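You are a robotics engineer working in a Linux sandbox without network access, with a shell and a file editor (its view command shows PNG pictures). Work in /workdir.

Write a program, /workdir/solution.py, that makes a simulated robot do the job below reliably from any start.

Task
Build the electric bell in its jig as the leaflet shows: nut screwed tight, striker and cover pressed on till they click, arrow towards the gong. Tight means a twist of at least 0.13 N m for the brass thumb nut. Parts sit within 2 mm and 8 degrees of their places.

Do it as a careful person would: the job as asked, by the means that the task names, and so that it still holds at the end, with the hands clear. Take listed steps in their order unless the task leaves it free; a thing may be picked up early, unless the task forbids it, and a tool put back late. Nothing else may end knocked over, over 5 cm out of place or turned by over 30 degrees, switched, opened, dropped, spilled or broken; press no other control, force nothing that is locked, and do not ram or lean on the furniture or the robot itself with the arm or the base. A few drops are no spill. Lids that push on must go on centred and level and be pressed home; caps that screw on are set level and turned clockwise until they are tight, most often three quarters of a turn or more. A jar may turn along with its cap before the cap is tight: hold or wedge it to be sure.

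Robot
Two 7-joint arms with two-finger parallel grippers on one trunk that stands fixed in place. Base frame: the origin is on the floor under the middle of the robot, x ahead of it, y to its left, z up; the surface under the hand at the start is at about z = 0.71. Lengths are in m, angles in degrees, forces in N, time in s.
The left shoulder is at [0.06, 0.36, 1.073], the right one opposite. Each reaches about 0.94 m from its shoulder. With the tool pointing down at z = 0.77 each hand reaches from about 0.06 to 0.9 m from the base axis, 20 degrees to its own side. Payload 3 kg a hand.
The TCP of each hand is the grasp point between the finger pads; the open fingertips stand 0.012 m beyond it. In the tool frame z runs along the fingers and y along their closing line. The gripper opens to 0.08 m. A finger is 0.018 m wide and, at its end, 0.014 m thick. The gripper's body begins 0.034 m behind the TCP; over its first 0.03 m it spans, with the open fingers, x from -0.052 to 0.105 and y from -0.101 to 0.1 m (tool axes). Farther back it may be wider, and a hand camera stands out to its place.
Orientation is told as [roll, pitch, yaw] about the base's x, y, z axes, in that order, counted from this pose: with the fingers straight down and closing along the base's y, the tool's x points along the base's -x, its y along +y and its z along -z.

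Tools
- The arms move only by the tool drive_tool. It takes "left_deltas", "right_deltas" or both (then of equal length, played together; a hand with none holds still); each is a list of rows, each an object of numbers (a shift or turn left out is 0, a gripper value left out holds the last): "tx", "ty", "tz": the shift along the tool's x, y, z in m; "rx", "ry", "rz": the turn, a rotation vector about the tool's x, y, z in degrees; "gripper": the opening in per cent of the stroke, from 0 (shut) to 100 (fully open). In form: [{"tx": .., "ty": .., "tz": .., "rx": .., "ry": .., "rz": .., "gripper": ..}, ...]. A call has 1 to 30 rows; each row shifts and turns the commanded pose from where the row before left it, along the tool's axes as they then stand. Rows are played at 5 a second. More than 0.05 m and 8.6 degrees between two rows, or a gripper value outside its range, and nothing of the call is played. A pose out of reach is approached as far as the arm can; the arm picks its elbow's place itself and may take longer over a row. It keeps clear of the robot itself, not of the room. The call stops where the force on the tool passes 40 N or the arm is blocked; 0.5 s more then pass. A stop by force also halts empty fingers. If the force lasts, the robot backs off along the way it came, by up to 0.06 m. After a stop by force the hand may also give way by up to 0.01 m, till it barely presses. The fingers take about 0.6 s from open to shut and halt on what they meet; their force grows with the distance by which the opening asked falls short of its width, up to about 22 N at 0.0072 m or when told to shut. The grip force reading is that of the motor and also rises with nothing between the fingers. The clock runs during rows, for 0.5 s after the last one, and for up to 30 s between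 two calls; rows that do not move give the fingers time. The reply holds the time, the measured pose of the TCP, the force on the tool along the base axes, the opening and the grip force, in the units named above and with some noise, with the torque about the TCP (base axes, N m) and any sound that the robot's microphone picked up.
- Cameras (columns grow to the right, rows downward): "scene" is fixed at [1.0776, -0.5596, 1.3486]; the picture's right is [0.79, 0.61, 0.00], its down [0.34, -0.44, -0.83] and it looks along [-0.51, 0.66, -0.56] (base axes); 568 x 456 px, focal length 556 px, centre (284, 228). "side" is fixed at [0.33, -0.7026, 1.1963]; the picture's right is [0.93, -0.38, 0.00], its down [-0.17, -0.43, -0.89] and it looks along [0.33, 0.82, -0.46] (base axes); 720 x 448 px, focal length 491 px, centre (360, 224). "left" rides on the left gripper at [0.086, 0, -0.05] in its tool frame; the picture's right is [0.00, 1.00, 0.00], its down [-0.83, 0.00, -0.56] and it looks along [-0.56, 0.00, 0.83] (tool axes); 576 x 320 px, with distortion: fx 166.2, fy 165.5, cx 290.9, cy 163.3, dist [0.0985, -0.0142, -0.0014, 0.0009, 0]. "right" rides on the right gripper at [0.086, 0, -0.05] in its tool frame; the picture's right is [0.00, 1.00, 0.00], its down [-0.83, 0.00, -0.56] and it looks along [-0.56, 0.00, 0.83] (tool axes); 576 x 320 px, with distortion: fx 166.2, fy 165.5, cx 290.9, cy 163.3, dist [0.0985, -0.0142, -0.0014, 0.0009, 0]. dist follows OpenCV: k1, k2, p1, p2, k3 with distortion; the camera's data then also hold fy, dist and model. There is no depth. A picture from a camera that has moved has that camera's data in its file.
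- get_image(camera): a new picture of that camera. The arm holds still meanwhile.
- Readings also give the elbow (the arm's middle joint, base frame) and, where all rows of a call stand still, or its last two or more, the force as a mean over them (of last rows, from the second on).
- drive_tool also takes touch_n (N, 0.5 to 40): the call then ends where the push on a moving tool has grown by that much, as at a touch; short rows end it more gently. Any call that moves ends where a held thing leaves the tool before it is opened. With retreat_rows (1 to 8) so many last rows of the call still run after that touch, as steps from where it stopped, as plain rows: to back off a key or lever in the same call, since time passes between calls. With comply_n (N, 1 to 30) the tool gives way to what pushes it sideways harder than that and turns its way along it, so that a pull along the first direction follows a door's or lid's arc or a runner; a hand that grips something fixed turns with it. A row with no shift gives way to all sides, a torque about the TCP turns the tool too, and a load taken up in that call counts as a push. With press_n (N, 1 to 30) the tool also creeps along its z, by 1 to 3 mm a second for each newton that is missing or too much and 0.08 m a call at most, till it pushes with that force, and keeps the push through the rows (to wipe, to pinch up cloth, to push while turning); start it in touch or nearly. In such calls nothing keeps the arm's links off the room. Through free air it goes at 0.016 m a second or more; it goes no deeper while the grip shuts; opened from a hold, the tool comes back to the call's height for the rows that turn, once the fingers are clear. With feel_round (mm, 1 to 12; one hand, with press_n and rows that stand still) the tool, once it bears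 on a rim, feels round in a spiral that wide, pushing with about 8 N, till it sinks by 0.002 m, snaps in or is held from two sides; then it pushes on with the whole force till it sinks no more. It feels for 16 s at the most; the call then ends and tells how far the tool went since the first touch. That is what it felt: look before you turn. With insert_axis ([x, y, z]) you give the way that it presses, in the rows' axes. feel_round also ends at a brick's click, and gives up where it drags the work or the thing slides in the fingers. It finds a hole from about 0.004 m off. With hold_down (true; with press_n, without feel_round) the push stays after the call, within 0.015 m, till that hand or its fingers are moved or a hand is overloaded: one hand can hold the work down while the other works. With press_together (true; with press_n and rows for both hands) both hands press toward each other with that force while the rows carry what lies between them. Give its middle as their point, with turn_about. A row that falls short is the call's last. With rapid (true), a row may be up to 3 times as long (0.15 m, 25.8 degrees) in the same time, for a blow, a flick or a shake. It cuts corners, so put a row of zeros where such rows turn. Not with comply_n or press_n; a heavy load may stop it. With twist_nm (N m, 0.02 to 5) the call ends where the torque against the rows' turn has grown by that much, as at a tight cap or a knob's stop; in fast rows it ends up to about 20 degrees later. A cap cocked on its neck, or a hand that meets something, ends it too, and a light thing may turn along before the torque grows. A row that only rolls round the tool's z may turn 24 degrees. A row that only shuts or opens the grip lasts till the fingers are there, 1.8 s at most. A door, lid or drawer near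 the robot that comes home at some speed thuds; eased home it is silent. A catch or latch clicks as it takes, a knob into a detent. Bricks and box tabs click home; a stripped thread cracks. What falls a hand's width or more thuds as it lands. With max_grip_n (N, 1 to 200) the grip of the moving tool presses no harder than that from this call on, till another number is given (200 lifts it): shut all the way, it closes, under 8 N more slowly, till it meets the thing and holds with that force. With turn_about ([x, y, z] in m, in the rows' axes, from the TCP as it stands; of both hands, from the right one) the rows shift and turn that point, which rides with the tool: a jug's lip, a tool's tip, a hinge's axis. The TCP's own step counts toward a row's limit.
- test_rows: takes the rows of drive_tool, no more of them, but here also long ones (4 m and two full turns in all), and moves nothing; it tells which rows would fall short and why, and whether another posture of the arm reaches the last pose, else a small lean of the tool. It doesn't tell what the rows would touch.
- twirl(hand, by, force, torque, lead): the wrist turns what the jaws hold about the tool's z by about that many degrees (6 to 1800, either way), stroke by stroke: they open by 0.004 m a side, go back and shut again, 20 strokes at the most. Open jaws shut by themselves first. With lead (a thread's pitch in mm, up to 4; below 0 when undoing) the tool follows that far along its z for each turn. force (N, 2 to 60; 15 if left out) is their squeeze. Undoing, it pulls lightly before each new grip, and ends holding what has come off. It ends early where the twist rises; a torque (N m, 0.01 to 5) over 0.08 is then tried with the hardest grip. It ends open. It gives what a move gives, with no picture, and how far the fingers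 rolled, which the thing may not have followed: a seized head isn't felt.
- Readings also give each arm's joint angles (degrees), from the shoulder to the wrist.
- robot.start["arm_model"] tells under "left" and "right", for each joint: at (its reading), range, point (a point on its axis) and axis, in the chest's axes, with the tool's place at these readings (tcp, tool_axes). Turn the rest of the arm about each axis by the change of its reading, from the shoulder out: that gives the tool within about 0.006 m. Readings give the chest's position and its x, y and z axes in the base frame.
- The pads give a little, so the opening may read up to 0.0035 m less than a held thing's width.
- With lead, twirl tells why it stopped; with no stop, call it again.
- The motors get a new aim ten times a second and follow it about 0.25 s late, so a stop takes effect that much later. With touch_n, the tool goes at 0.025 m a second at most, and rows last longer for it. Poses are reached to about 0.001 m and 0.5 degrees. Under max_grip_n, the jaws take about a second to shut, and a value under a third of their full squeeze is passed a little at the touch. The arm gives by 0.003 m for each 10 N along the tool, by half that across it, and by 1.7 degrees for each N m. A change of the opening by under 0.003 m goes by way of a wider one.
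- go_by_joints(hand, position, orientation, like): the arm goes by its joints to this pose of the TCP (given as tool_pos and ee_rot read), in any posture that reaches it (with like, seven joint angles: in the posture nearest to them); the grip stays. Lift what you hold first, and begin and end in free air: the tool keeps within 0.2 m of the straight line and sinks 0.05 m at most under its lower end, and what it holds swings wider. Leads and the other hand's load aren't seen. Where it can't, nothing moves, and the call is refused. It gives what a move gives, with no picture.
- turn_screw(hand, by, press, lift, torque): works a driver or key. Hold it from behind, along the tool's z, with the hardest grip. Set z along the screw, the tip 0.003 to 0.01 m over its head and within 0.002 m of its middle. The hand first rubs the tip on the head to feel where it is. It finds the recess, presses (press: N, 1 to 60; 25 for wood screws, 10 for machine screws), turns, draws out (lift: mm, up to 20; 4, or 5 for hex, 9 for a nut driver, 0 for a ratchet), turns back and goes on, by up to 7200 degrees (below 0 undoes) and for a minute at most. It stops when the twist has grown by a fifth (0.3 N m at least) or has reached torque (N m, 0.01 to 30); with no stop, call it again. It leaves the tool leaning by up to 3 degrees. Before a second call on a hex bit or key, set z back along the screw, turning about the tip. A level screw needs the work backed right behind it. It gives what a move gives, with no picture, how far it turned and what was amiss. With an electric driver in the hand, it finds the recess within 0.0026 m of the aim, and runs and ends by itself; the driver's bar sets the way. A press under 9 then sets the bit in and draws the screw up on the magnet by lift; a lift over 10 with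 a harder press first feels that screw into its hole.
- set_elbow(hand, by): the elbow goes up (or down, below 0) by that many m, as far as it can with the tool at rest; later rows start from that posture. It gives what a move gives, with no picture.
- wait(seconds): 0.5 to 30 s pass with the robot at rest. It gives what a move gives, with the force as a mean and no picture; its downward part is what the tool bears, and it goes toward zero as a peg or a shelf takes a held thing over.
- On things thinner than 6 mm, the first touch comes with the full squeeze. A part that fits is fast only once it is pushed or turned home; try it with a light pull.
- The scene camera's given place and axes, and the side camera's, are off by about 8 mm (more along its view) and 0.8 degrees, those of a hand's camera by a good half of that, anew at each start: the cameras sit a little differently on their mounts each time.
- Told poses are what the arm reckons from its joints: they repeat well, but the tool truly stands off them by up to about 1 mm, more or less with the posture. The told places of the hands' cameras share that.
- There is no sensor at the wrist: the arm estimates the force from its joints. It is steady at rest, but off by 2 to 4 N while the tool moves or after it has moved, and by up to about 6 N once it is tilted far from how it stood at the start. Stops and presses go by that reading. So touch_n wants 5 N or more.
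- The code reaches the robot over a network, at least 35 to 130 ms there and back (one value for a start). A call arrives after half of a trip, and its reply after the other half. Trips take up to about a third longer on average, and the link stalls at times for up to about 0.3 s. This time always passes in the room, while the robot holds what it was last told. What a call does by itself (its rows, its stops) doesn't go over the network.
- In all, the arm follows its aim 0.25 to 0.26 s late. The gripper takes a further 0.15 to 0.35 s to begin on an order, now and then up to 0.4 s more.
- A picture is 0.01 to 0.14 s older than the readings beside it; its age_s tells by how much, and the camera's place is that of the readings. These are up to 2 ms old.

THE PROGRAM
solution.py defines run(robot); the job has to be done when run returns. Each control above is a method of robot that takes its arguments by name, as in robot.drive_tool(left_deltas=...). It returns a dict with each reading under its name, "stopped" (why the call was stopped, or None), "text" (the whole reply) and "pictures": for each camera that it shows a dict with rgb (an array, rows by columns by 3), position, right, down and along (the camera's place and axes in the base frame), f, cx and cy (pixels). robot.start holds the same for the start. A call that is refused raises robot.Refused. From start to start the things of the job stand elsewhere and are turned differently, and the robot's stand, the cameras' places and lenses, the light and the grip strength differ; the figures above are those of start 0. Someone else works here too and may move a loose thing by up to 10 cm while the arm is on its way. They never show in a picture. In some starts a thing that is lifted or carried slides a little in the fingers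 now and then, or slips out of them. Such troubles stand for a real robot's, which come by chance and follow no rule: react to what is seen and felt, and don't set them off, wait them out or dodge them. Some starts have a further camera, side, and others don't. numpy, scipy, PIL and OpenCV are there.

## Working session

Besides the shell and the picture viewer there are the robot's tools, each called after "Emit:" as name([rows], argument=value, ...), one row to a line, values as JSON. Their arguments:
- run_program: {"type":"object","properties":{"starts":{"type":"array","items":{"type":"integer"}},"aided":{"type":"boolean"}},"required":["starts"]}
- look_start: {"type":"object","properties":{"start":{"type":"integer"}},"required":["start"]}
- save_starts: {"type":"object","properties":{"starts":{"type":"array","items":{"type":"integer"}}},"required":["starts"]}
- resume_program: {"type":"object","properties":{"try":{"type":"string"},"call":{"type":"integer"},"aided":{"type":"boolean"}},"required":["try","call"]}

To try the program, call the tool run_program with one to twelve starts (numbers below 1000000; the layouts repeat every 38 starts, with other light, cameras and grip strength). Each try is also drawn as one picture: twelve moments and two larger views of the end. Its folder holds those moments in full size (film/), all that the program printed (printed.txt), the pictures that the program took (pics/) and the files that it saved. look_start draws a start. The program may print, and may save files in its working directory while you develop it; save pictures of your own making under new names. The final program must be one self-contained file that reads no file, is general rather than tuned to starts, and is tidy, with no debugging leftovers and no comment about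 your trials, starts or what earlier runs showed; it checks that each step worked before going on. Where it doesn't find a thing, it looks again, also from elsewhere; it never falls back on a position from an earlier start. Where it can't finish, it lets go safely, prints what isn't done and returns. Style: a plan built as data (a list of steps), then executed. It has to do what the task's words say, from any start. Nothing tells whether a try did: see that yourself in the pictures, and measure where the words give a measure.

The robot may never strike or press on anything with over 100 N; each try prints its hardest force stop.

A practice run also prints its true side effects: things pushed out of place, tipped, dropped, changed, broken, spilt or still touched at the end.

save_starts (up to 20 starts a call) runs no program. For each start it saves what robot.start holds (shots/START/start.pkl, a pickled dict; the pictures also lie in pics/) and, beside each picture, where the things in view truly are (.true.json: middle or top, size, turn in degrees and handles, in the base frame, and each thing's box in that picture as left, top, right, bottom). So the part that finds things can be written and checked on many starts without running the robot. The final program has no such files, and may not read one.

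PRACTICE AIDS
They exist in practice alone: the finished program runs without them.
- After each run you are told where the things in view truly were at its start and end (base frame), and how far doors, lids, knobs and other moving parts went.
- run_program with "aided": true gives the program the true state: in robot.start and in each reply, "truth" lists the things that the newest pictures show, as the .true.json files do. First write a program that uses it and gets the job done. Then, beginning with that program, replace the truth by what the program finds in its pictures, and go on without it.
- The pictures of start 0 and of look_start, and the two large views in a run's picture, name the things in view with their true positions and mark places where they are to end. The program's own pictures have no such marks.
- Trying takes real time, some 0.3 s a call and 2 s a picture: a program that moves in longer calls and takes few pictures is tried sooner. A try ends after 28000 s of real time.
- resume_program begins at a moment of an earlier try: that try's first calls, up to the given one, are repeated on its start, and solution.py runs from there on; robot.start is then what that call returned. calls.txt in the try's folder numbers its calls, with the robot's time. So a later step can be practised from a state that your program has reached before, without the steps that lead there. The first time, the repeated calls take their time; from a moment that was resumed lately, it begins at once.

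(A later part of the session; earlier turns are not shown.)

```bash
cd /workdir && cat src/g_find.py
```

```text
# ---------------------------------------------------------------- finding parts by their colours and outlines

# Colours are taken against the board's: lightness, warmth (red over blue) and tint (green over both), as logarithms.
# Each row: lightness and its spread, warmth and its spread, tint, its growth with warmth and its spread.
COLOURS = {'board': (0, 0.16, 0, 0.02, 0, 0, 0.01), 'wood': (-0.33, 0.22, 0.52, 0.045, 0.03, 0, 0.015),
           'black': (-0.65, 0.4, 0.18, 0.04, -0.01, 0, 0.015), 'white': (0, 0.42, 0.21, 0.05, 0.01, 0, 0.015),
           'label': (0, 0.4, 0.21, 0.05, 0, 0, 0.015), 'print': (0.25, 0.25, 0.22, 0.07, 0, -0.3, 0.02),
           'tape': (0.05, 0.3, 0.3, 0.05, 0.04, 0, 0.015), 'bore': (-0.85, 0.45, 0.28, 0.06, 0.02, 0, 0.02),
           'steel': (-0.25, 0.4, 0.22, 0.08, 0.01, 0, 0.02), 'iron': (-0.8, 0.28, 0.1, 0.1, -0.01, 0, 0.02),
           'chrome': (0, 0.3, 0.16, 0.05, -0.02, 0, 0.02), 'mirror': (-0.53, 0.25, 0.19, 0.2, -0.01, 0, 0.025),
           'flange': (-1.05, 0.5, 0.12, 0.14, -0.02, 0, 0.03), 'hole': (-1.8, 0.65, 0.25, 0.3, 0.02, 0.2, 0.05),
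           'copper': (-1.45, 0.42, 1.3, 0.5, -0.01, 0.13, 0.06), 'brass': (-0.55, 0.42, 0.9, 0.26, 0.2, 0.27, 0.03),
           'red': (-0.78, 0.36, 1.2, 0.25, -0.45, -0.38, 0.045), 'slot': (-2, 0.6, 1, 0.5, -0.35, -0.42, 0.08),
           'plate': (0, 0.45, 0.23, 0.06, 0.01, 0, 0.015), 'grey': (-0.4, 0.6, 0.22, 0.14, 0, 0, 0.025), 'any': (-0.7, 0.8, 0.5, 0.5, 0, 0, 0.14)}
LAYERS = [m for m in COLOURS if m not in ('board', 'wood', 'black', 'plate', 'grey', 'any')] + ['around']
SLANTS = 8                                             # directions of edges that are told apart
DIRECTIONS = sphere(220).astype(np.float32)


def likelihood(colours, row):
    light, light_spread, warm, warm_spread, tint, growth, tint_spread = row
    warmer = colours[1] - warm
    far = 1 + (((colours[0] - light) / light_spread) ** 2 + (warmer / warm_spread) ** 2
               + ((colours[2] - tint - growth * warmer) / tint_spread) ** 2) / 5
    return 1 / (np.square(far * far) * (light_spread * warm_spread * tint_spread))


class Clues:
    """For each pixel of a view, how much it speaks for each material and each slant of edge, against what is known."""

    def __init__(self, view, solids):
        self.view, self.rows = view, int(view.size[1])
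        self.known = []
        self.depth = np.full(view.size.prod(), np.inf, np.float32)
        self.owner = np.full(view.size.prod(), -1, np.int16)
        self.add([s.moved(view.tool) for s in view.hand] + BENCH + BOARD + FITTINGS + BASE + FURNITURE + solids)

    def add(self, solids):
        rays = self.view.rays()
        for solid in solids:
            reach = solid.reach(self.view.eye, rays)
            self.owner[reach < self.depth] = len(self.known)
            self.depth = np.minimum(self.depth, reach)
            self.known.append(solid.material)
        self.weigh()

    def weigh(self):
        owner = self.owner.reshape(self.rows, -1)
        border = cv2.morphologyEx(owner, cv2.MORPH_GRADIENT, np.ones((3, 3))) > 0
        border = cv2.dilate(border.astype(np.uint8), cv2.getStructuringElement(cv2.MORPH_CROSS, (3, 3))).ravel() > 0
        names = list(COLOURS)
        behind = np.array([names.index(m if m in names else 'any') for m in self.known + ['any']])[self.owner]
        board, wood = (behind == 0) & ~border, (behind == 1) & ~border
        logs = np.log(cv2.GaussianBlur(self.view.rgb.astype(np.float32), (0, 0), 0.6) + 8).reshape(-1, 3)
        colours = np.float32([[1 / 3] * 3, [1, 0, -1], [-0.5, 1, -0.5]]) @ logs.T
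        middles = [np.median(colours[:, part & (self.depth < 450)][:, ::5], 1) if (part & (self.depth < 450)).sum() > 1500 else None
                   for part in (board, wood)]
        table = dict(COLOURS)
        if middles[0] is None:
            middles[0] = (np.median(colours, 1) if middles[1] is None else middles[1]) - np.float32((-0.33, 0.52, 0.03))
        colours -= middles[0][:, None]
        if middles[1] is not None:
            light, warm, tint = (middles[1] - middles[0]).tolist()
            table['wood'] = (light, 0.22, warm, 0.04, tint, 0, 0.013)
        usual = np.zeros(len(behind), np.float32)
        for number in np.unique(behind):
            here = behind == number
            usual[here] = likelihood(colours[:, here], table[names[number]])
        odd = (likelihood(colours, COLOURS['grey']) + likelihood(colours, COLOURS['any'])) / 2
        each = [likelihood(colours, COLOURS[m]) for m in LAYERS[:-1]]
        rare = 0.05 * odd + 0.15 * np.mean(each, 0)
        usual = np.where(behind == names.index('any'), 6 * odd, np.where(border, usual / 2 + 2 * odd, usual)) + rare
        plain = board | wood
        floor = np.where(plain, -2.5, -1).astype(np.float32)
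        layers = [np.clip(np.log(one / usual + 1e-6), floor, 4) for one in each]
        layers.append(np.where(plain, np.clip(np.log(1.15 - rare / usual), -2, 0.1), 0))
        shade = cv2.GaussianBlur(self.view.rgb, (0, 0), 2).reshape(-1, 3).mean(1, np.float32)
        across, down = (s.reshape(-1, 3).astype(np.float32) / FINE * (170 / (shade + 50))[:, None] for s in self.view.slopes)
        xx, xy, yy = ((a * b) @ np.float32([1 / 3] * 3) for a, b in ((across, across), (across, down), (down, down)))
        slopes = [np.sqrt(np.maximum(xx * np.sin(t) ** 2 - 2 * xy * np.sin(t) * np.cos(t) + yy * np.cos(t) ** 2, 0))
                  for t in np.arange(SLANTS, dtype=np.float32) * np.float32(np.pi / SLANTS)]
        top = np.where(plain, 1, np.where(border, 0.3, 0.7)).astype(np.float32)
        for k in range(SLANTS):
            clear = np.maximum(slopes[k] - slopes[k - SLANTS // 2] - 0.7, 0)
            layers.append(5 * (np.minimum(clear / (clear + 4), top) - 0.3))
        self.maps = np.array([(25 * layer).astype(np.int8) for layer in layers])
        self.limit = np.where(behind < 2, 9999, np.minimum(self.depth + 6, 9999)).astype(np.int16)
        frame = np.ones((self.rows, len(behind) // self.rows), bool)
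        frame[1:-1, 1:-1] = False
        self.limit[frame.ravel()] = -9999

    def read(self, local, layers):
        """The clues under points in the camera's frame (poses x 3 x points), and which of the points show."""
        x, y = self.view.pixels(local[:, 0], local[:, 1], local[:, 2])
        columns = len(self.limit) // self.rows
        cells = np.clip(y + 0.5, 0, self.rows - 1).astype(np.int32) * columns + np.clip(x + 0.5, 0, columns - 1).astype(np.int32)
        shown = (norm(local.transpose(0, 2, 1)) < self.limit[cells]) & (local[:, 2] > 15)
        return self.maps[layers, cells] * shown, shown


class Kind(Shape):
    """A kind of part. 'ups' are the directions in it that point up as it lies; 'twins' map it on to itself."""

    def __init__(self, name, solids, key, ups, twins=(), turned=False):
        super().__init__(solids)
        self.name, self.key, self.twins, self.turned = name, key, np.array([np.eye(4), *twins]), turned
        self.rests = np.array([swing(unit(up), EZ) @ pose(-self.middle) for up in ups])
        self.tilts = np.array([angle(up, EZ) for up in ups])
        bulk = [s for s in solids if -s.gap(s.middle) > 0.1]
        self.outside = outer_points(bulk, 4)
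        self.outside = self.outside[np.unique(np.rint(self.outside / 2.5), axis=0, return_index=True)[1]]
        self.feet = self.outside[np.random.default_rng(0).permutation(len(self.outside))[:260]]
        self.marks = self.middle + 0.7 * self.radius * np.vstack([np.eye(3), -np.eye(3)])
        if turned:
            self.marks[:, :2] = 0
        surface = skin(solids, self.radius / 22)
        keys = surface[0][np.isin(surface[2], key)] - self.middle
        keys = np.vstack([carry(spin(a), keys) for a in range(0, 360, 10)])
        self.footprint = cv2.GaussianBlur(np.histogram2d(*keys[:, :2].T, 35, [(-52.5, 52.5)] * 2)[0], (0, 0), 1)
        looks = [self.look(self.middle + 200 * direction, *surface) for direction in DIRECTIONS]
        self.spots, self.lines = (np.array(part, np.float32) for part in zip(*looks))

    def look(self, eye, points, normals, materials):
        """Weighted samples of what shows from an eye: spots with their layers, and bits of edge with their directions."""
        chance, sight = np.random.default_rng(0), unit(eye - self.middle)
        areas = np.maximum((unit(eye - points) * normals).sum(1), 0) * (self.radius / 22) ** 2
        areas *= np.where(np.isin(materials, ['hole', 'bore', 'label', 'print']), 2.5, 1)
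        areas[areas > 0] *= ~hidden(self.solids, points[areas > 0], eye)
        ids, _ = self.edges(eye)
        across = np.cross(self.steps[ids], sight)
        lengths = norm(across)
        around = np.vstack([self.points[ids] + 2.5 * side * unit(across) for side in (1, -1)])
        free = ~hidden(self.solids, eye + 2 * (around - eye), eye)
        layers = np.r_[[LAYERS.index(m) for m in materials], np.full(len(around), len(LAYERS) - 1)]
        areas = np.r_[areas, 2.5 * np.tile(lengths, 2) * free]
        odds = areas / np.sqrt(np.bincount(layers, areas)[layers] + 1)
        samples = []
        for rows, sizes, odds in ((np.c_[np.vstack([points, around]), layers], areas, odds),
                                  (np.c_[self.points[ids], unit(self.steps[ids])], 6 * lengths, lengths)):
            marks = (np.arange(200) * 0.618034 + chance.random()) % 1
            picks = np.searchsorted(np.cumsum(odds) / odds.sum(), marks)
            samples.append(np.c_[rows[picks], sizes[picks] / odds[picks] * odds.sum()].T)
        return samples

    def rate(self, poses, clues, count=200):
        """How much the pictures speak for each pose, and the same for each unit of the part that shows."""
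        total, seen = np.zeros(len(poses)), np.zeros(len(poses))
        for clue in clues:
            frames = (clue.view.back @ poses).astype(np.float32)
            turn, shift = frames[:, :3, :3], frames[:, :3, 3:]
            middles = turn @ self.middle.astype(np.float32) + shift[:, :, 0]
            which = ((-middles[:, None] @ turn)[:, 0] @ DIRECTIONS.T).argmax(1)
            spots, lines = self.spots[which, :, :count], self.lines[which, :, :count]
            local, along = turn @ lines[:, :3] + shift, turn @ lines[:, 3:6]
            slant = np.arctan2(along[:, 1] * local[:, 2] - along[:, 2] * local[:, 1], along[:, 0] * local[:, 2] - along[:, 2] * local[:, 0])
            slants = len(LAYERS) + np.rint(slant * (SLANTS / np.pi)).astype(np.int32) % SLANTS
            nearness = (200 / np.maximum(norm(middles), 130)) ** 2 / count
            for places, layers, weights in ((turn @ spots[:, :3] + shift, spots[:, 3].astype(np.int32), spots[:, 4]), (local, slants, lines[:, 6])):
                values, shown = clue.read(places, layers)
                total += nearness * (values * weights).sum(1) / 25
                seen += nearness * (shown * weights).sum(1)
        return total, seen

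    def gone(self, at, clues):
        """Whether the pictures show mostly bare bench where a part should be."""
        points, bare, seen = carry(at, self.feet), 0, 0
        for clue in clues:
            values, shown = clue.read(carry(clue.view.back, points).T[None], LAYERS.index('around'))
            bare, seen = bare + (values > 0).mean(), seen + (values != 0).mean()
        return seen > 0.4 and bare > 0.7 * seen

    def differ(self, poses, other):
        """How far a part is from lying as at another pose, for each pose."""
        others = carry(other @ self.twins, self.marks)
        return norm(carry(poses, self.marks)[:, None] - others).max(2).min(1)

    def clearance(self, poses, heights):
        feet = carry(poses, self.feet)
        return (feet[..., 2] - height(heights, feet)).min(1)


def likely_places(kind, clues, heights, count):
    """Spots on the bench where the pictures show most of a part's key materials."""
    x, y = np.mgrid[-330:400:3., -140:248:3.]
    points, total = np.stack([x, y, 0 * x], -1), 0
    for lift in (5, 12, 0.7 * kind.radius):
        points[..., 2] = cv2.GaussianBlur(np.minimum(height(heights, points), 20), (0, 0), 2) + lift
        votes, seen = 0, 0.5
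        for clue in clues:
            local = carry(clue.view.back, points).transpose(0, 2, 1)
            values, shown = zip(*(clue.read(local, LAYERS.index(m)) for m in kind.key))
            nearness = np.minimum(1, 250 / norm(points - clue.view.eye)) ** 2
            votes, seen = votes + nearness * np.max(values, 0), seen + nearness * shown[0]
        total = np.maximum(total, cv2.filter2D(np.maximum(votes / seen - 10, 0), -1, kind.footprint, borderType=cv2.BORDER_CONSTANT))
    places = []
    for _ in range(count):
        best = np.unravel_index(total.argmax(), total.shape)
        places.append(points[best])
        total[norm(points[..., :2] - points[best][:2]) < max(18, 0.7 * kind.radius)] = -1
    return places


def find_leaflet(views):
    shape, doubt = Shape(LEAFLET, 4), (10, 10, 0.2, 0.05, 0.05, 3)
    tries = [refine(shape, pose((x, y, BENCH_Z)), views, (10, 7, 5, 3, 2), doubt) for x in (-495, -485, -475) for y in (-15, 5)]
    return max(tries, key=lambda found: found[1])


def distinct(kind, poses, scores, gap, count):
    """Numbers of the best poses that differ from each other."""
    order, kept = np.argsort(-scores)[:40 * count], []
    while len(order) and len(kept) < count:
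        kept.append(order[0])
        order = order[kind.differ(poses[order], poses[order[0]]) > gap]
    return kept


def judge(kind, poses, clues, heights, count=200):
    """Scores of poses: what the pictures say, less a fine for floating or sinking."""
    scores = []
    for some in np.array_split(poses, 1 + len(poses) * count // 30000):
        total, seen = kind.rate(some, clues, count)
        scores.append(total - seen * np.minimum(0.1 * np.maximum(np.abs(kind.clearance(some, heights)) - 0.7, 0), 1))
    return np.concatenate(scores)


def polish(kind, at, clues, heights, others):
    """Fit a pose to the edges, and lay it flat if the pictures allow that."""
    views = [clue.view for clue in clues]
    fitted = refine(kind, at, views, (2.5, 2, 1.5), (2,) * 3 + (8,) * 3, others)[0]
    poses, bonus = [at, fitted], [0.94, 1]
    tilt, about = angle(fitted[:3, 2], EZ), carry(fitted, kind.middle)
    off = min(kind.tilts - tilt, key=abs)
    if abs(off) < 9:
        flat = nudged(fitted, np.r_[0, 0, 0, off * unit(np.cross(EZ, fitted[:3, 2]))], about)
        flat = shifted(flat, (0, 0, -kind.clearance(flat[None], heights)[0]))
        sway = 0.05 if abs(tilt + off - 90) > 45 else 1
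        poses.append(refine(kind, flat, views, (2, 1.5, 1.5), (3, 3, 0.15, sway, sway, 10), others)[0])
        bonus.append(1.05)
    scores = judge(kind, np.array(poses), clues, heights) * bonus
    return scores.max(), poses[scores.argmax()]


def search(kind, clues, heights, others, places, spread):
    """The score and the pose, near some places, that suit the pictures best."""
    chance = np.random.default_rng(len(places))

    def settle(poses, share):
        poses[:, 2, 3] -= share * kind.clearance(poses, heights)
        return poses

    count = 900 * len(places) + 2500
    spots = np.array(places)[np.arange(count) % len(places)] + chance.normal(0, spread, (count, 3))
    tilts = chance.normal(0, 18, (count, 3)) * (1, 1, 0) * (chance.random((count, 1)) < 0.5)
    rests = kind.rests[np.where(chance.random(count) < 0.3, 0, chance.integers(len(kind.rests), size=count))]
    poses = settle(stack(spots, tilts) @ stack(0 * spots, chance.uniform(0, 360, (count, 1)) * EZ) @ rests, 1)
    scores = judge(kind, poses, clues, heights, 32)
    for keep, brood, step, points in ((160, 8, 4, 32), (100, 10, 3, 40), (60, 14, 2.2, 48), (40, 20, 1.6, 64),
                                      (24, 24, 1.2, 80), (16, 30, 0.9, 100), (12, 30, 0.7, 200)):
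        parents = np.repeat(poses[distinct(kind, poses, scores, 0.25 * kind.radius, keep)], brood, 0)
        count, about = len(parents), carry(parents, kind.middle[None])[:, 0]
        steps = chance.normal(0, step * (kind.radius / 20) ** 0.5, (count, 6)) * (chance.random((count, 6)) < 0.6)
        steps[::brood] = 0
        poses = stack(about + steps[:, :3], steps[:, 3:] * 80 / kind.radius) @ stack(-about, 0 * about) @ parents
        poses = settle(poses, (chance.random(count) < 0.6) & (np.arange(count) % brood > 0))
        scores = judge(kind, poses, clues, heights, points)
    best = poses[distinct(kind, poses, scores, 0.25 * kind.radius, 5)]
    best = [*best, *(best[0] @ pose(kind.middle, turn) @ pose(-kind.middle) for turn in ((180, 0, 0), (0, 0, 90), (0, 0, 180)))]
    return max((polish(kind, at, clues, heights, others) for at in best), key=lambda found: found[0])


KINDS = {kind.name: kind for kind in (
    Kind('cover', COVER, ['red'], [EZ, EX, -EX, EY, -EY, -EZ]),
    Kind('tape', TAPE, ['tape'], [EZ], turned=True),
    Kind('striker', STRIKER, ['steel', 'brass'], [(-0.15, 0, 1), -EZ, (0.1, 1, 0), (0.1, -1, 0)]),
    Kind('gong', GONG, ['chrome'], [EZ], turned=True),
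    Kind('coil', COIL, ['copper', 'flange'], [EZ, -EZ, EX, EY, EX + EY, EX - EY], [spin(180)]),
    Kind('nut', NUT, ['brass'], [EZ, -EZ, EX], turned=True),
    Kind('spacer', SPACER, ['white'], [EZ, EX], [pose((0, 0, 18), (180, 0, 0))], turned=True),
    Kind('yoke', YOKE, ['steel', 'iron'], [EZ, (1, 0, -0.12), -EZ], [spin(180)]))}
```

```bash
cd /workdir && cat src/h_grip.py
```

```text
# ---------------------------------------------------------------- ways to take hold of a part

ALL_ROUND = range(0, 360, 15)
BOTH_WAYS = 0, 180


def endways(z):
    return pose((0, 0, z), np.c_[EY, EZ, EX])


# Faces that the pads can pinch: a frame in the part, turns of the closing line from that frame's y, half the faces'
# width, their lower and upper end, and whether the part can be built in when held there.
PINCHES = {'yoke': [(pose(), BOTH_WAYS, 3.5, 9, 27, True), (pose(), BOTH_WAYS, 5.8, 0, 7.8, False),
                    (pose(), (90, 270), 22, 0, 7.8, False), (endways(3.9), BOTH_WAYS, 9, -5.8, 5.8, False)],
           'coil': [(pose(), ALL_ROUND, 2, 0, 19, True), (endways(9.5), BOTH_WAYS, 8, -8, 8, False)],
           'spacer': [(pose(), ALL_ROUND, 0, 0, 18, True), (endways(9), BOTH_WAYS, 6, -6, 6, False)],
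           'gong': [(pose(), ALL_ROUND, 0, 0, 9, True)],
           'nut': [(pose(), ALL_ROUND, 0, 0, 11.3, True), (endways(6.9), BOTH_WAYS, 5, -5, 5, False)],
           'striker': [(pose(), BOTH_WAYS, 5.9, 0, 11.6, True), (pose(), (90, 270), 15, 4.2, 11.6, True),
                       (pose((25, 0, 0)), BOTH_WAYS, 9, 2, 3.4, False)],
           'cover': [(pose(), (0, 90, 180, 270), 12, 0, 47, True)]}
GRIP = np.dtype([('pose', float, (4, 4)), ('stand', float, (4, 4)), ('width', float), ('gap', float), ('cost', float),
                 ('turn', int), ('lean', int), ('aside', float), ('pinch', int), ('final', bool)])


def seen_from(poses, points, axis):
    """One coordinate of some points in each of many frames."""
    return np.float32(poses[:, :3, axis]) @ np.float32(points.T) - np.float32((poses[:, :3, axis] * poses[:, :3, 3]).sum(1))[:, None]


@lru_cache
def pad_places(half, low, high):
    """Tool poses, for a closing line along y, whose pads cover enough of a face; with leans, side shifts and costs."""
    face = np.array([(x, 0, z) for x in np.linspace(-half, half, 1 + int(half)) for z in np.arange(low + 0.5, high, 1 + (high > 40))])
    wide = 6 if half < 14 else 15
    leans, asides, depths = np.mgrid[-180:180:5, -wide:wide + 1:3, -8:(high - low) / 2 + 10:1.0].reshape(3, -1)
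    poses = stack(np.tile((0, 0, (low + high) / 2), (len(leans), 1)), leans[:, None] * EY) @ DOWN
    poses = poses @ stack(-np.c_[asides, 0 * asides, depths], np.zeros((len(leans), 3)))
    x, z = (seen_from(poses, face, k) for k in (0, 2))
    under = (np.abs(x) < 8.7) & (z > -6) & (z < TIP)
    cover = np.hypot(*((np.where(under, k, -99).max(1) - np.where(under, k, 99).min(1)).clip(0) for k in (x, z)))
    sunk = np.where(under, TIP - z, 0).max(1)
    costs = 0.35 * np.maximum(12 - cover, 0) + 0.35 * np.maximum(9 - sunk, 0) + 0.12 * np.abs(asides) + 0.03 * np.abs(depths - 3)
    good = (cover > 3.5) & (sunk > 3.5)
    return poses[good], leans[good], asides[good], costs[good]


def grips_on(kind, at, clutter):
    """The grips on a lying part that leave the fingertips and the corners of the hand room."""
    found = []
    for number, (frame, turns, half, low, high, final) in enumerate(PINCHES[kind.name]):
        poses, leans, asides, costs = pad_places(half, low, high)
        band = carry(inv(frame), kind.outside)
        band = band[(band[:, 2] > low - 0.1) & (band[:, 2] < high + 0.1)]
        for turn in turns:
            across = carry(spin(-turn), band)
            width = 2 * across[np.abs(across[:, 0]) < 9, 1].max()
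            grips = np.zeros(len(poses), GRIP)
            grips['pose'], grips['lean'], grips['aside'] = frame @ spin(turn) @ poses, leans, asides
            grips['width'], grips['turn'], grips['pinch'], grips['final'], grips['cost'] = width, turn, number, final, costs
            rise = at[2, :3] @ grips['pose'][:, :3, :3]
            grips = grips[(rise[:, 2] < -0.45) & (np.abs(rise[:, 1]) < 0.7)]
            side, out, ahead = (seen_from(grips['pose'], kind.feet, k) for k in range(3))
            grips = grips[~((abs(side) < 10.5) & (ahead < TIP + 1) & (abs(out) > width / 2 + 1.5) | (ahead < -30)).any(1)]
            grips = grips[clutter.room(carry(at @ grips['pose'], PALM_CORNERS), 7) > 1.3]
            extra = np.full(len(grips), np.inf)
            for gap, margin, fine in ((5, 1, 2.5), (8, 2, 0.8), (14, 3, 0)):
                room = np.min([clutter.finger_room(at @ grips['pose'], min(width + g, 80), margin, TIP_POINTS) for g in (0, gap)], 0)
                cost = np.where(room > 0.8, fine + 0.4 * np.maximum(2.5 - room, 0), np.inf)
                grips['gap'][cost < extra] = min(gap, 80 - width)
                extra = np.minimum(cost, extra)
            grips['cost'] += extra
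            found.append(grips[np.isfinite(extra)])
    grips = np.concatenate(found)
    for tool in clutter.shunned:
        changes = inv(tool) @ at @ grips['pose']
        grips['cost'] += 2.5 * ((norm(changes[:, :3, 3]) < 15) & (changes[:, 1, 1] > 0.9) & (changes[:, 2, 2] > 0.98))
    return grips


def shortlist(at, grips, clutter, count=60):
    """The cheapest grip from each direction, if the whole hand has room for it; so many at most."""
    grips = grips[np.argsort(grips['cost'])[:np.isfinite(grips['cost']).sum()]]
    grips = grips[np.sort(np.unique(grips[['turn', 'lean', 'pinch']], return_index=True)[1])]
    kept = grips[:0]
    for first in range(0, len(grips), count):
        some = grips[first:first + count]
        rooms = [clutter.hand_room(backed(at @ some['pose'], back), some['width'] + some['gap'], 1) for back in (0, 15, 30, APPROACH)]
        kept = np.concatenate([kept, some[np.min(rooms, 0) > 0.3]])
        if len(kept) >= count:
            break
    return kept


APPROACH = 45                                          # the hand comes at a part from this far back


def strain(hand, tools, clutter):
    """A cost for tool poses that grows near the arm's limits and is infinite beyond them."""
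    room = hand.postures(tools, clutter)[1]
    return np.where(room > 4, np.maximum(25 - room, 0) / 10, np.inf)


def reach_cost(hand, tools, clutter):
    return np.maximum(strain(hand, tools, clutter), strain(hand, backed(tools, APPROACH), clutter))


def building_grip(step, kind, at, hands, clutter):
    """The best (cost, hand, grip, seat) for taking a part and building it in at one go, or None."""
    grips = grips_on(kind, at, clutter)
    grips = grips[(np.abs(grips['lean']) <= step.lean) & grips['final'] & ((grips['aside'] == 0) | (step.lean > 0))]
    best = None
    for facing in step.facings:
        seats = pose(step.seat) @ stack(np.zeros((len(grips), 3)), (facing - grips['turn'])[:, None] * EZ)
        fits = kind.turned | ((facing - grips['turn']) % (360 // len(kind.twins)) == 0)
        some = grips[fits]
        tools = raised(seats[fits], step.short) @ some['pose']
        room = np.min([clutter.finger_room(tools, np.minimum(some['width'] + g, 80), 2, TIP_POINTS) for g in (0, 6)], 0)
        some['cost'] += np.where(room > 1, 0.08 * np.abs(some['lean']) + 0.1 * np.abs(some['aside']), np.inf)
        some = shortlist(at, some, clutter)
        if not len(some):
            continue
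        seats = pose(step.seat) @ stack(np.zeros((len(some), 3)), (facing - some['turn'])[:, None] * EZ)
        tools = raised(seats, step.short) @ some['pose']
        free = clutter.hand_room(tools, np.minimum(some['width'] + 6, 80), 1) > 0.3
        for hand, extra in hands:
            costs = np.where(free, some['cost'], np.inf) + extra + 0.4 * step.facings.index(facing)
            costs += reach_cost(hand, at @ some['pose'], clutter) + reach_cost(hand, tools, clutter)
            k = costs.argmin()
            if costs[k] < (best[0] if best else np.inf):
                best = costs[k], hand, some[k], seats[k]
    return best


# ---------------------------------------------------------------- putting a part down where it can be taken better

RIGHTS_ITSELF = {'yoke': 17, 'coil': 26, 'spacer': 22, 'nut': 28, 'gong': 25, 'striker': 12, 'cover': 20}   # from such a tilt


def grounded(kind, turns):
    """Poses with the given turns that stand a part on the floor z = 0, its middle over the origin."""
    stands = turns.copy()
    stands[:, :3, 3] = -turns[:, :3, :3] @ kind.middle
    stands[:, 2, 3] = -(np.float32(turns[:, 2, :3]) @ np.float32(kind.feet.T)).min(1)
    return stands


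def standing(kind, grips, up, slack):
    """Poses that stand a part with some direction up, but for a tilt that spares the hand; and whether the hand has room."""
    along = (swing(up, EZ) @ grips['pose'])[:, :3, 2]
    tilts = unit(np.cross(along, -EZ)) * np.minimum(slack, angle(along, -EZ))[:, None]
    stands = grounded(kind, stack(0 * tilts, tilts) @ swing(up, EZ))
    rise = (stands @ grips['pose'])[:, 2]
    rise[:, 1] = -np.abs(rise[:, 1])
    fingers = (rise[:, :3] @ FINGER_CORNERS.T).min(1) + rise[:, 1] * (grips['width'] / 2 + 4) + rise[:, 3]
    return stands, (fingers > 1.5) & ((rise[:, :3] @ PALM_CORNERS.T).min(1) + rise[:, 3] > 5)


def free_spots(kind, near, clutter, avoid=()):
    """Level spots with room all round for a part, and far from some places; each with a cost."""
    spots = np.mgrid[-220:320:10., -70:220:10., :1].reshape(3, -1).T
    spots[:, 2] = height(clutter.heights, spots).round()
    room = np.zeros(len(spots))
    for level in (0, BENCH_Z):
        flat = (np.abs(clutter.heights - level) < 0.5).astype(np.uint8)
        room = np.maximum(room, height(cv2.distanceTransform(flat, cv2.DIST_L2, 5), spots))
    costs = np.maximum(kind.radius + 35 - room, 0) / 8 + norm(spots - near) / 400 + norm(spots) / 400 - spots[:, 2] / 30
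    costs += sum(np.maximum(170 - norm(spots - place), 0) / 15 for place in avoid)
    costs[room < kind.radius + 4] = np.inf
    found = []
    while len(found) < 6 and np.isfinite(costs.min()):
        found.append((costs.min(), spots[costs.argmin()]))
        costs[norm(spots - found[-1][1]) < 45] = np.inf
    return found


def placings(hand, stand, grip, opening, spots, clutter):
    """The (cost, pose) of each way to set a held part down at one of some spots; a lying part best has its top to the robot."""
    if not spots:
        return []
    costs = np.repeat([cost for cost, _ in spots], 12)
    places = np.array([pose(spot) @ spin(turn) @ stand for _, spot in spots for turn in range(0, 360, 30)])
    free = np.min([clutter.hand_room(backed(places @ grip, back), opening, 3) for back in (0, 20, APPROACH)], 0) > 0.5
    costs = np.where(free, costs + (1 + places[:, 1, 2]) / 2 + reach_cost(hand, places @ grip, clutter), np.inf)
    return [(costs[k], places[k]) for k in np.argsort(costs) if np.isfinite(costs[k])]


def setting_moves(kind, at, ups, tilt, hands, spots, clutter):
    """The (cost, hand, grip, place) of ways to set a part down with one of some directions up, best first."""
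    grips, moves = grips_on(kind, at, clutter), []
    fines = np.full(len(grips), np.inf)
    for up in ups:
        for share in (1, 0.7, 0.4, 0):
            stands, fits = standing(kind, grips, up, share * tilt)
            fits &= 2.5 * share ** 2 < fines
            grips['stand'][fits], fines[fits] = stands[fits], 2.5 * share ** 2
    grips['cost'] += fines + 0.01 * angle((at @ grips['pose'])[:, :3, 2], -EZ)
    grips = shortlist(at, grips, clutter)
    for hand, extra in hands if len(grips) else ():
        costs = grips['cost'] + extra + reach_cost(hand, at @ grips['pose'], clutter)
        for k in np.argsort(costs)[:min(5, np.isfinite(costs).sum())]:
            ways = placings(hand, grips[k]['stand'], grips[k]['pose'], min(grips[k]['width'] + 10, 80), spots, clutter)
            moves += [(costs[k] + cost, hand, grips[k], place) for cost, place in ways]
    return sorted(moves, key=lambda move: move[0])


def clearing_move(kind, at, hands, clutter, suits=lambda rest: True, avoid=()):
    """The best (cost, hand, grip, place) for moving a part into the open, or None.

    If it can be, the part is stood upright in a pose that suits. Else it goes, on its side if it is upside down,
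    to where it can be stood up."""
    middle = carry(at, kind.middle)
    spots = free_spots(kind, middle, clutter, avoid)
    rests = [up @ twin[:3, :3].T for up in kind.rests[:, 2, :3] for twin in kind.twins]
    ups = [carry(spin(turn), up) for up in rests for turn in (range(0, 360, 15) if kind.turned else [0])]

    def lying_up(p):
        return max(ups, key=lambda up: up @ p[2, :3])

    def standing_moves(start):
        return setting_moves(kind, start, rests[:len(kind.twins)], RIGHTS_ITSELF[kind.name], hands, spots, clutter)

    moves, test, tried = standing_moves(at), suits, []
    if not moves:
        test, others = standing_moves, [spot for spot in spots if norm(spot[1] - middle) > 35]
        if at[2, 2] < -0.5:
            moves = setting_moves(kind, at, [up for up in ups if abs(up[2]) < 0.5], 12, hands, others, clutter)
        moves = moves or setting_moves(kind, at, [lying_up(at)], 8, hands, others, clutter)
    for move in moves:
        spot, turn = carry(move[3], kind.middle), swing(move[3][:3, :3] @ lying_up(move[3]), EZ) @ move[3]
        rest = shifted(grounded(kind, turn[None])[0], (*spot[:2], height(clutter.heights, spot)))
        if len(tried) < 15 and all(max(apart(rest, other)) > 40 for other in tried):
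            if test(max(rest @ kind.twins, key=lambda at: round(at[2, 2], 3))):
                return move
            tried.append(rest)
    return moves[0] if moves else None


def pushing_move(kind, at, hands, clutter):
    """The best (cost, hand, first pose, last pose) for pushing a part into the open with shut fingers, or None."""
    feet, middle = carry(at, kind.feet), carry(at, kind.middle)
    floor = feet[:, 2].min()
    turns = np.array([spin(heading) @ pose(turn=(side, lean, 0)) @ DOWN
                      for heading in range(0, 360, 15) for lean in (-45, -30, -15, 0, 15, 28) for side in (-20, 0, 20)])
    tips = carry(turns, np.vstack([TIP_POINTS, TIP_POINTS * (1, -1, 1)]))
    tall = cv2.distanceTransform((clutter.heights < 60).astype(np.uint8), cv2.DIST_L2, 5)
    steep = cv2.distanceTransform((clutter.heights < floor + 4).astype(np.uint8), cv2.DIST_L2, 5)
    moves = []
    for heading in range(0, 360, 15):
        way, across = spin(heading)[:3, :2].T
        for length in (25, 45, 70):
            end = middle + length * way
            swept = np.vstack([feet + k * way for k in range(3, length + 1, 6)])
            if (height(clutter.heights, swept) > swept[:, 2] + 2).mean() > 0.002 or end[1] < -80:
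                break
            gain = sum(min(height(far, end), most) - min(height(far, middle), most) for far, most in ((tall, 150), (steep, 50)))
            for aside in (-8, 0, 8):
                ahead = feet[np.abs((feet - middle) @ across - aside) < 20]
                tools = turns.copy()
                tools[:, :3, 3] = (((ahead @ way).min() - 3 - (tips @ way).max(1))[:, None] * way + (middle @ across + aside) * across
                                   + (floor + 2.5 - tips[..., 2].min(1))[:, None] * EZ - TIP * (turns[:, :3, 2] @ across)[:, None] * across)
                tools = tools[(clutter.room(carry(tools, PALM_CORNERS), 7) > 1.3) & (clutter.finger_room(tools, 0, 2, TIP_POINTS) > 1)]
                costs = angle(tools[:, :3, 2], -EZ) / 40 + np.abs(tools[:, 2, 1]) * 2 + 2 * np.maximum(-tools[:, :3, 2] @ way, 0)
                moves += [(cost + abs(aside) / 8 - gain / 15, tool, (length + 3) * way) for cost, tool in zip(costs, tools) if gain > 10]
    moves.sort(key=lambda move: move[0])
    for first in range(0, len(moves), 200):
        costs, tools, ways = (np.array(part) for part in zip(*moves[first:first + 200]))
        backs = backed(tools, APPROACH)
        for share in (0, 0.3, 0.6, 1):
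            for some in (tools, (tools + backs) / 2, backs):
                ok = np.flatnonzero(np.isfinite(costs))
                costs[ok[clutter.hand_room(stack(share * ways[ok], 0 * ways[ok]) @ some[ok], 0, 1) < 0.3]] = np.inf
        ok = np.isfinite(costs)
        if ok.any():
            tools, ends = tools[ok], stack(ways[ok], 0 * ways[ok]) @ tools[ok]
            totals = [costs[ok] + extra + reach_cost(hand, tools, clutter) + reach_cost(hand, ends, clutter) for hand, extra in hands]
            which, k = np.unravel_index(np.argmin(totals), np.shape(totals))
            if np.isfinite(totals[which][k]):
                return totals[which][k], hands[which][0], tools[k], ends[k]
    return None
```

```bash
cd /workdir && cat src/i_bench.py
```

```text
# ---------------------------------------------------------------- the bench: what lies where, and the hands that look at it

PARK = {'left': pose((250, 620, 1100), (0, 0, 40)) @ DOWN, 'right': pose((300, -620, 1100), (0, 0, -40)) @ DOWN}
OUTLOOKS = [pose((x, y, 1100)) @ DOWN for x, y in ((500, -50), (620, -200), (400, -200), (600, 50))]
# Each hand's round of views: the spot looked at, the heading, the lean and the distance.
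TOUR = {'right': [((0, 0, 0), 180, 34, 170), ((0, 0, 0), 90, 25, 230), ((70, 120, 0), 90, 10, 210),
                  ((200, 10, 0), 90, 10, 220), ((200, 0, 0), 0, 25, 200)],
        'left': [((0, 0, 0), 0, 34, 170), ((0, 0, 0), 90, 25, 230), ((-70, 120, 0), 90, 10, 210),
                 ((-120, -20, 0), 90, 10, 220), ((-180, 0, 0), 180, 28, 220)]}
UNSEEN = [box('any', (-300, 350), (-150, 200), (0, 50))]               # where a thing that isn't found may be
JIG = Shape(LANDMARKS.solids[:4] + BASE[1:6], 1.5)


class Thing:
    """A loose thing: where it was last, and which hand's close views that rests on."""

    def __init__(self, name):
        self.kind = KINDS[name]
        self.at, self.found, self.witness, self.views = None, False, None, []
        self.seated = self.fast = self.built = False
        self.moves = self.presses = 0

    def put(self, at, found=True):
        self.at, self.found, self.witness, self.views = at, found, None, []

    @property
    def middle(self):
        return carry(self.at, self.kind.middle)

    @property
    def solids(self):
        return [s.moved(self.at) for s in self.kind.solids] if self.found else []


class Bench:
    def __init__(self, robot):
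        self.robot = robot
        self.hands = [Hand(robot, side) for side in ('right', 'left')]
        self.active = None
        self.things = [Thing(name) for name in ('cover', 'tape', 'striker', 'gong', 'coil', 'coil', 'nut', 'spacer', 'yoke')]
        self.leaflet = [Solid(s.material, np.vstack([carry(pose((-472, y, BENCH_Z)), s.corners) for y in (-25, 15)])) for s in LEAFLET]
        self.shunned = []
        self.chance = np.random.default_rng(0)

    @property
    def loose(self):
        return [thing for thing in self.things if not (thing.seated or thing is self.active.thing)]

    def solids(self, *without):
        return [s for thing in self.things if thing not in without for s in thing.solids]

    def clutter(self, *without, wary=False):
        unseen = UNSEEN if wary and not all(thing.found for thing in self.loose) else []
        return Clutter(self.leaflet[:1] + unseen + self.solids(*without), self.leaflet[1:], self.shunned)

    def clues(self, views, *without):
        solids = self.leaflet + self.solids(*without)
        return [Clues(view, solids) for view in views]

    def park(self, hand):
        hand.travel(inv(hand.jig) @ PARK[hand.side], self.clutter())

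    def use(self, hand):
        """Make way for a hand by parking the other."""
        if self.active is not hand:
            self.park(self.active)
            self.active = hand

    def look_at(self, hand, spot, wishes, costs):
        """A view of a spot from the cheapest (heading, lean, distance) that the hand can get to, or None."""
        self.use(hand)
        clutter = self.clutter(wary=True)
        tools = np.array([hand.facing(spot, *wish) for wish in wishes])
        joints, room = hand.postures(tools, clutter)
        costs = costs + np.abs(joints - hand.joints).max(1) / 150 + np.maximum(25 - room, 0) / 15
        costs[(room < 6) | (clutter.hand_room(tools, 80, 8) < 7)] = np.inf
        for k in np.argsort(costs)[:12]:
            if np.isfinite(costs[k]) and hand.route(tools[k], clutter, 80) is not None:
                hand.travel(tools[k], clutter, 80)
                return hand.look()
        return None

    def tour(self, hand, vary=0):
        """Views of one hand's half of the bench; with vary, from other places each time."""
        changes, views = np.mgrid[-40:41:20, -10:31:10, -30:31:30].reshape(3, -1).T, []
        for spot, *wish in TOUR[hand.side]:
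            spot, wish = spot + vary * self.chance.uniform(-50, 50, 3) * (1, 1, 0), wish + vary * self.chance.uniform(-60, 60) * EX
            views.append(self.look_at(hand, spot, wish + changes, norm(changes / (20, 8, 30))))
        return [view for view in views if view is not None]

    def inspect(self, thing, hand):
        """Close views of a thing from two sides; of a lying one, on to its ends."""
        wishes = np.array([(heading, lean, distance) for heading in range(0, 360, 20)
                           for lean, distance in ((34, 160), (20, 175), (48, 165), (30, 210), (56, 185))])
        spot, views = thing.middle, []
        eyes = np.array([(hand.facing(spot, *wish) @ hand.mount)[:3, 3] for wish in wishes])
        others, points = self.leaflet + BOARD + BASE + self.solids(thing), carry(thing.at, thing.kind.feet[:40])
        costs = np.abs(wishes[:, 1] - 34) / 30 + (wishes[:, 2] - 160) / 30 + [4 * hidden(others, points, eye).mean() for eye in eyes]
        if abs(thing.at[2, 2]) < 0.5:
            costs -= 3 * np.abs(unit(eyes - spot) @ thing.at[:3, 2])
        for _ in range(2):
            view = self.look_at(hand, spot, wishes, costs)
            if view is not None:
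                views.append(view)
                costs = costs + np.maximum(50 - angle(eyes - spot, view.eye - spot), 0) / 10
        return views

    def start(self):
        """Find the jig, learn how each camera sits, and find everything."""
        right, left = self.hands
        score, jig = max((find_jig(View(self.robot.start['pictures'][h.side], tool_pose(self.robot.start, h.side), 80))
                          for h in self.hands), key=lambda found: found[0])
        log('jig', score, jig[:3, 3])  #dev
        if self.active is None:
            left.move(PARK['left'], 45)
            self.active = right
        for outlook in OUTLOOKS:
            if score < 0.35:
                right.move(outlook, 45)
                score, jig = find_jig(right.look())
        if score < 0.35:
            raise Setback('the jig was not found')
        views, left.jig = [], jig
        for hand in self.hands:
            hand.jig = jig
            own = self.tour(hand)
            jig, mount, share = calibrate(own, jig, find_pads(own, hand.mount), (8, 6, 4, 3, 2, 1.5, 1.5))
            log('calibrated', hand.side, share)  #dev
            if share < 0.3:
                raise Setback('the jig does not show clearly')
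            hand.jig, hand.mount, views = jig, mount, views + own
        at, share = find_leaflet(views)
        if share > 0.3:
            self.leaflet = [s.moved(at) for s in LEAFLET]
        self.find(self.things, views, self.things)

    def find(self, things, views, wanted):
        """Look for things in some views, both where they were and anywhere else.

        One that is wanted counts as lost unless it shows fairly well; any other stays as it was unless it shows clearly."""
        known = [thing.found and thing not in wanted for thing in things]
        for thing in things:
            thing.found = False
        clues = self.clues(views)
        for thing, stays in zip(things, known):
            kind, solids = thing.kind, self.solids()
            heights = stamp(GROUND.copy(), self.leaflet[:1] + solids)
            starts = [(likely_places(kind, clues, heights, 4), 0.25 * kind.radius)] + ([] if thing.at is None else [([thing.middle], 3)])
            score, at = max((search(kind, clues, heights, self.leaflet + BOARD + PILLAR + solids, *start) for start in starts),
                            key=lambda found: found[0])
            seen = kind.rate(at[None], clues)[1][0]
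            log('  find', kind.name, 'q%.2f seen %d' % (score / max(seen, 1), seen), carry(at, kind.middle).round(1), 'tilt %d' % angle(at[:3, 2], EZ), 'was', None if thing.at is None else thing.middle.round(1), stays)  #dev
            if score > (0.2 if thing in wanted else 0.5) * seen + 300:
                thing.put(max(at @ kind.twins, key=lambda at: round(at[2, 2], 3)))
            else:
                thing.found = stays
            for clue in clues if thing.found and thing is not things[-1] else ():
                clue.add(thing.solids)

    def review(self, views, *wanted):
        """Bring the places of the loose things up to date from some views."""
        others = [thing for thing in self.loose if thing not in wanted]
        clues, doubted = self.clues(views, *self.loose), []
        for thing in others:
            if thing.found and thing.kind.name != 'tape' and thing.kind.gone(thing.at, clues):
                log('  gone', thing.kind.name, thing.middle)  #dev
                thing.put(thing.at, False)
            total, seen = thing.kind.rate(thing.at[None], clues) if thing.found else (-np.inf, 0)
            if total < 0.1 * seen - 200:
                doubted.append(thing)
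        del clues
        if wanted or doubted:
            self.find([thing for thing in self.things if thing in wanted or thing in doubted], views, wanted)

    def study(self, thing, hand):
        views = self.inspect(thing, hand)
        if views:
            self.review(views, thing)
        if thing.found:
            thing.witness, thing.views = hand, views

    def nearest(self, thing):
        """The hands, the one on a thing's side first."""
        return sorted(self.hands, key=lambda hand: 0 if thing.at is None else -hand.chain.sense * thing.middle[0])

    def seek(self, thing):
        """Look for a lost thing: round where it was last, then all over the bench."""
        if thing.at is not None:
            self.study(thing, self.nearest(thing)[0])
        for hand in self.nearest(thing):
            if not thing.found:
                self.review(self.tour(hand, vary=1), thing)
        if not thing.found:
            raise Setback('the %s was not found' % thing.kind.name)

    def jig_shift(self, views):
        """Where the jig truly is in some close views."""
        return refine(JIG, np.eye(4), views, (3, 2, 1.5, 1.5), (1, 1, 1, 0.2, 0.2, 0.3), self.solids())[0]
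```

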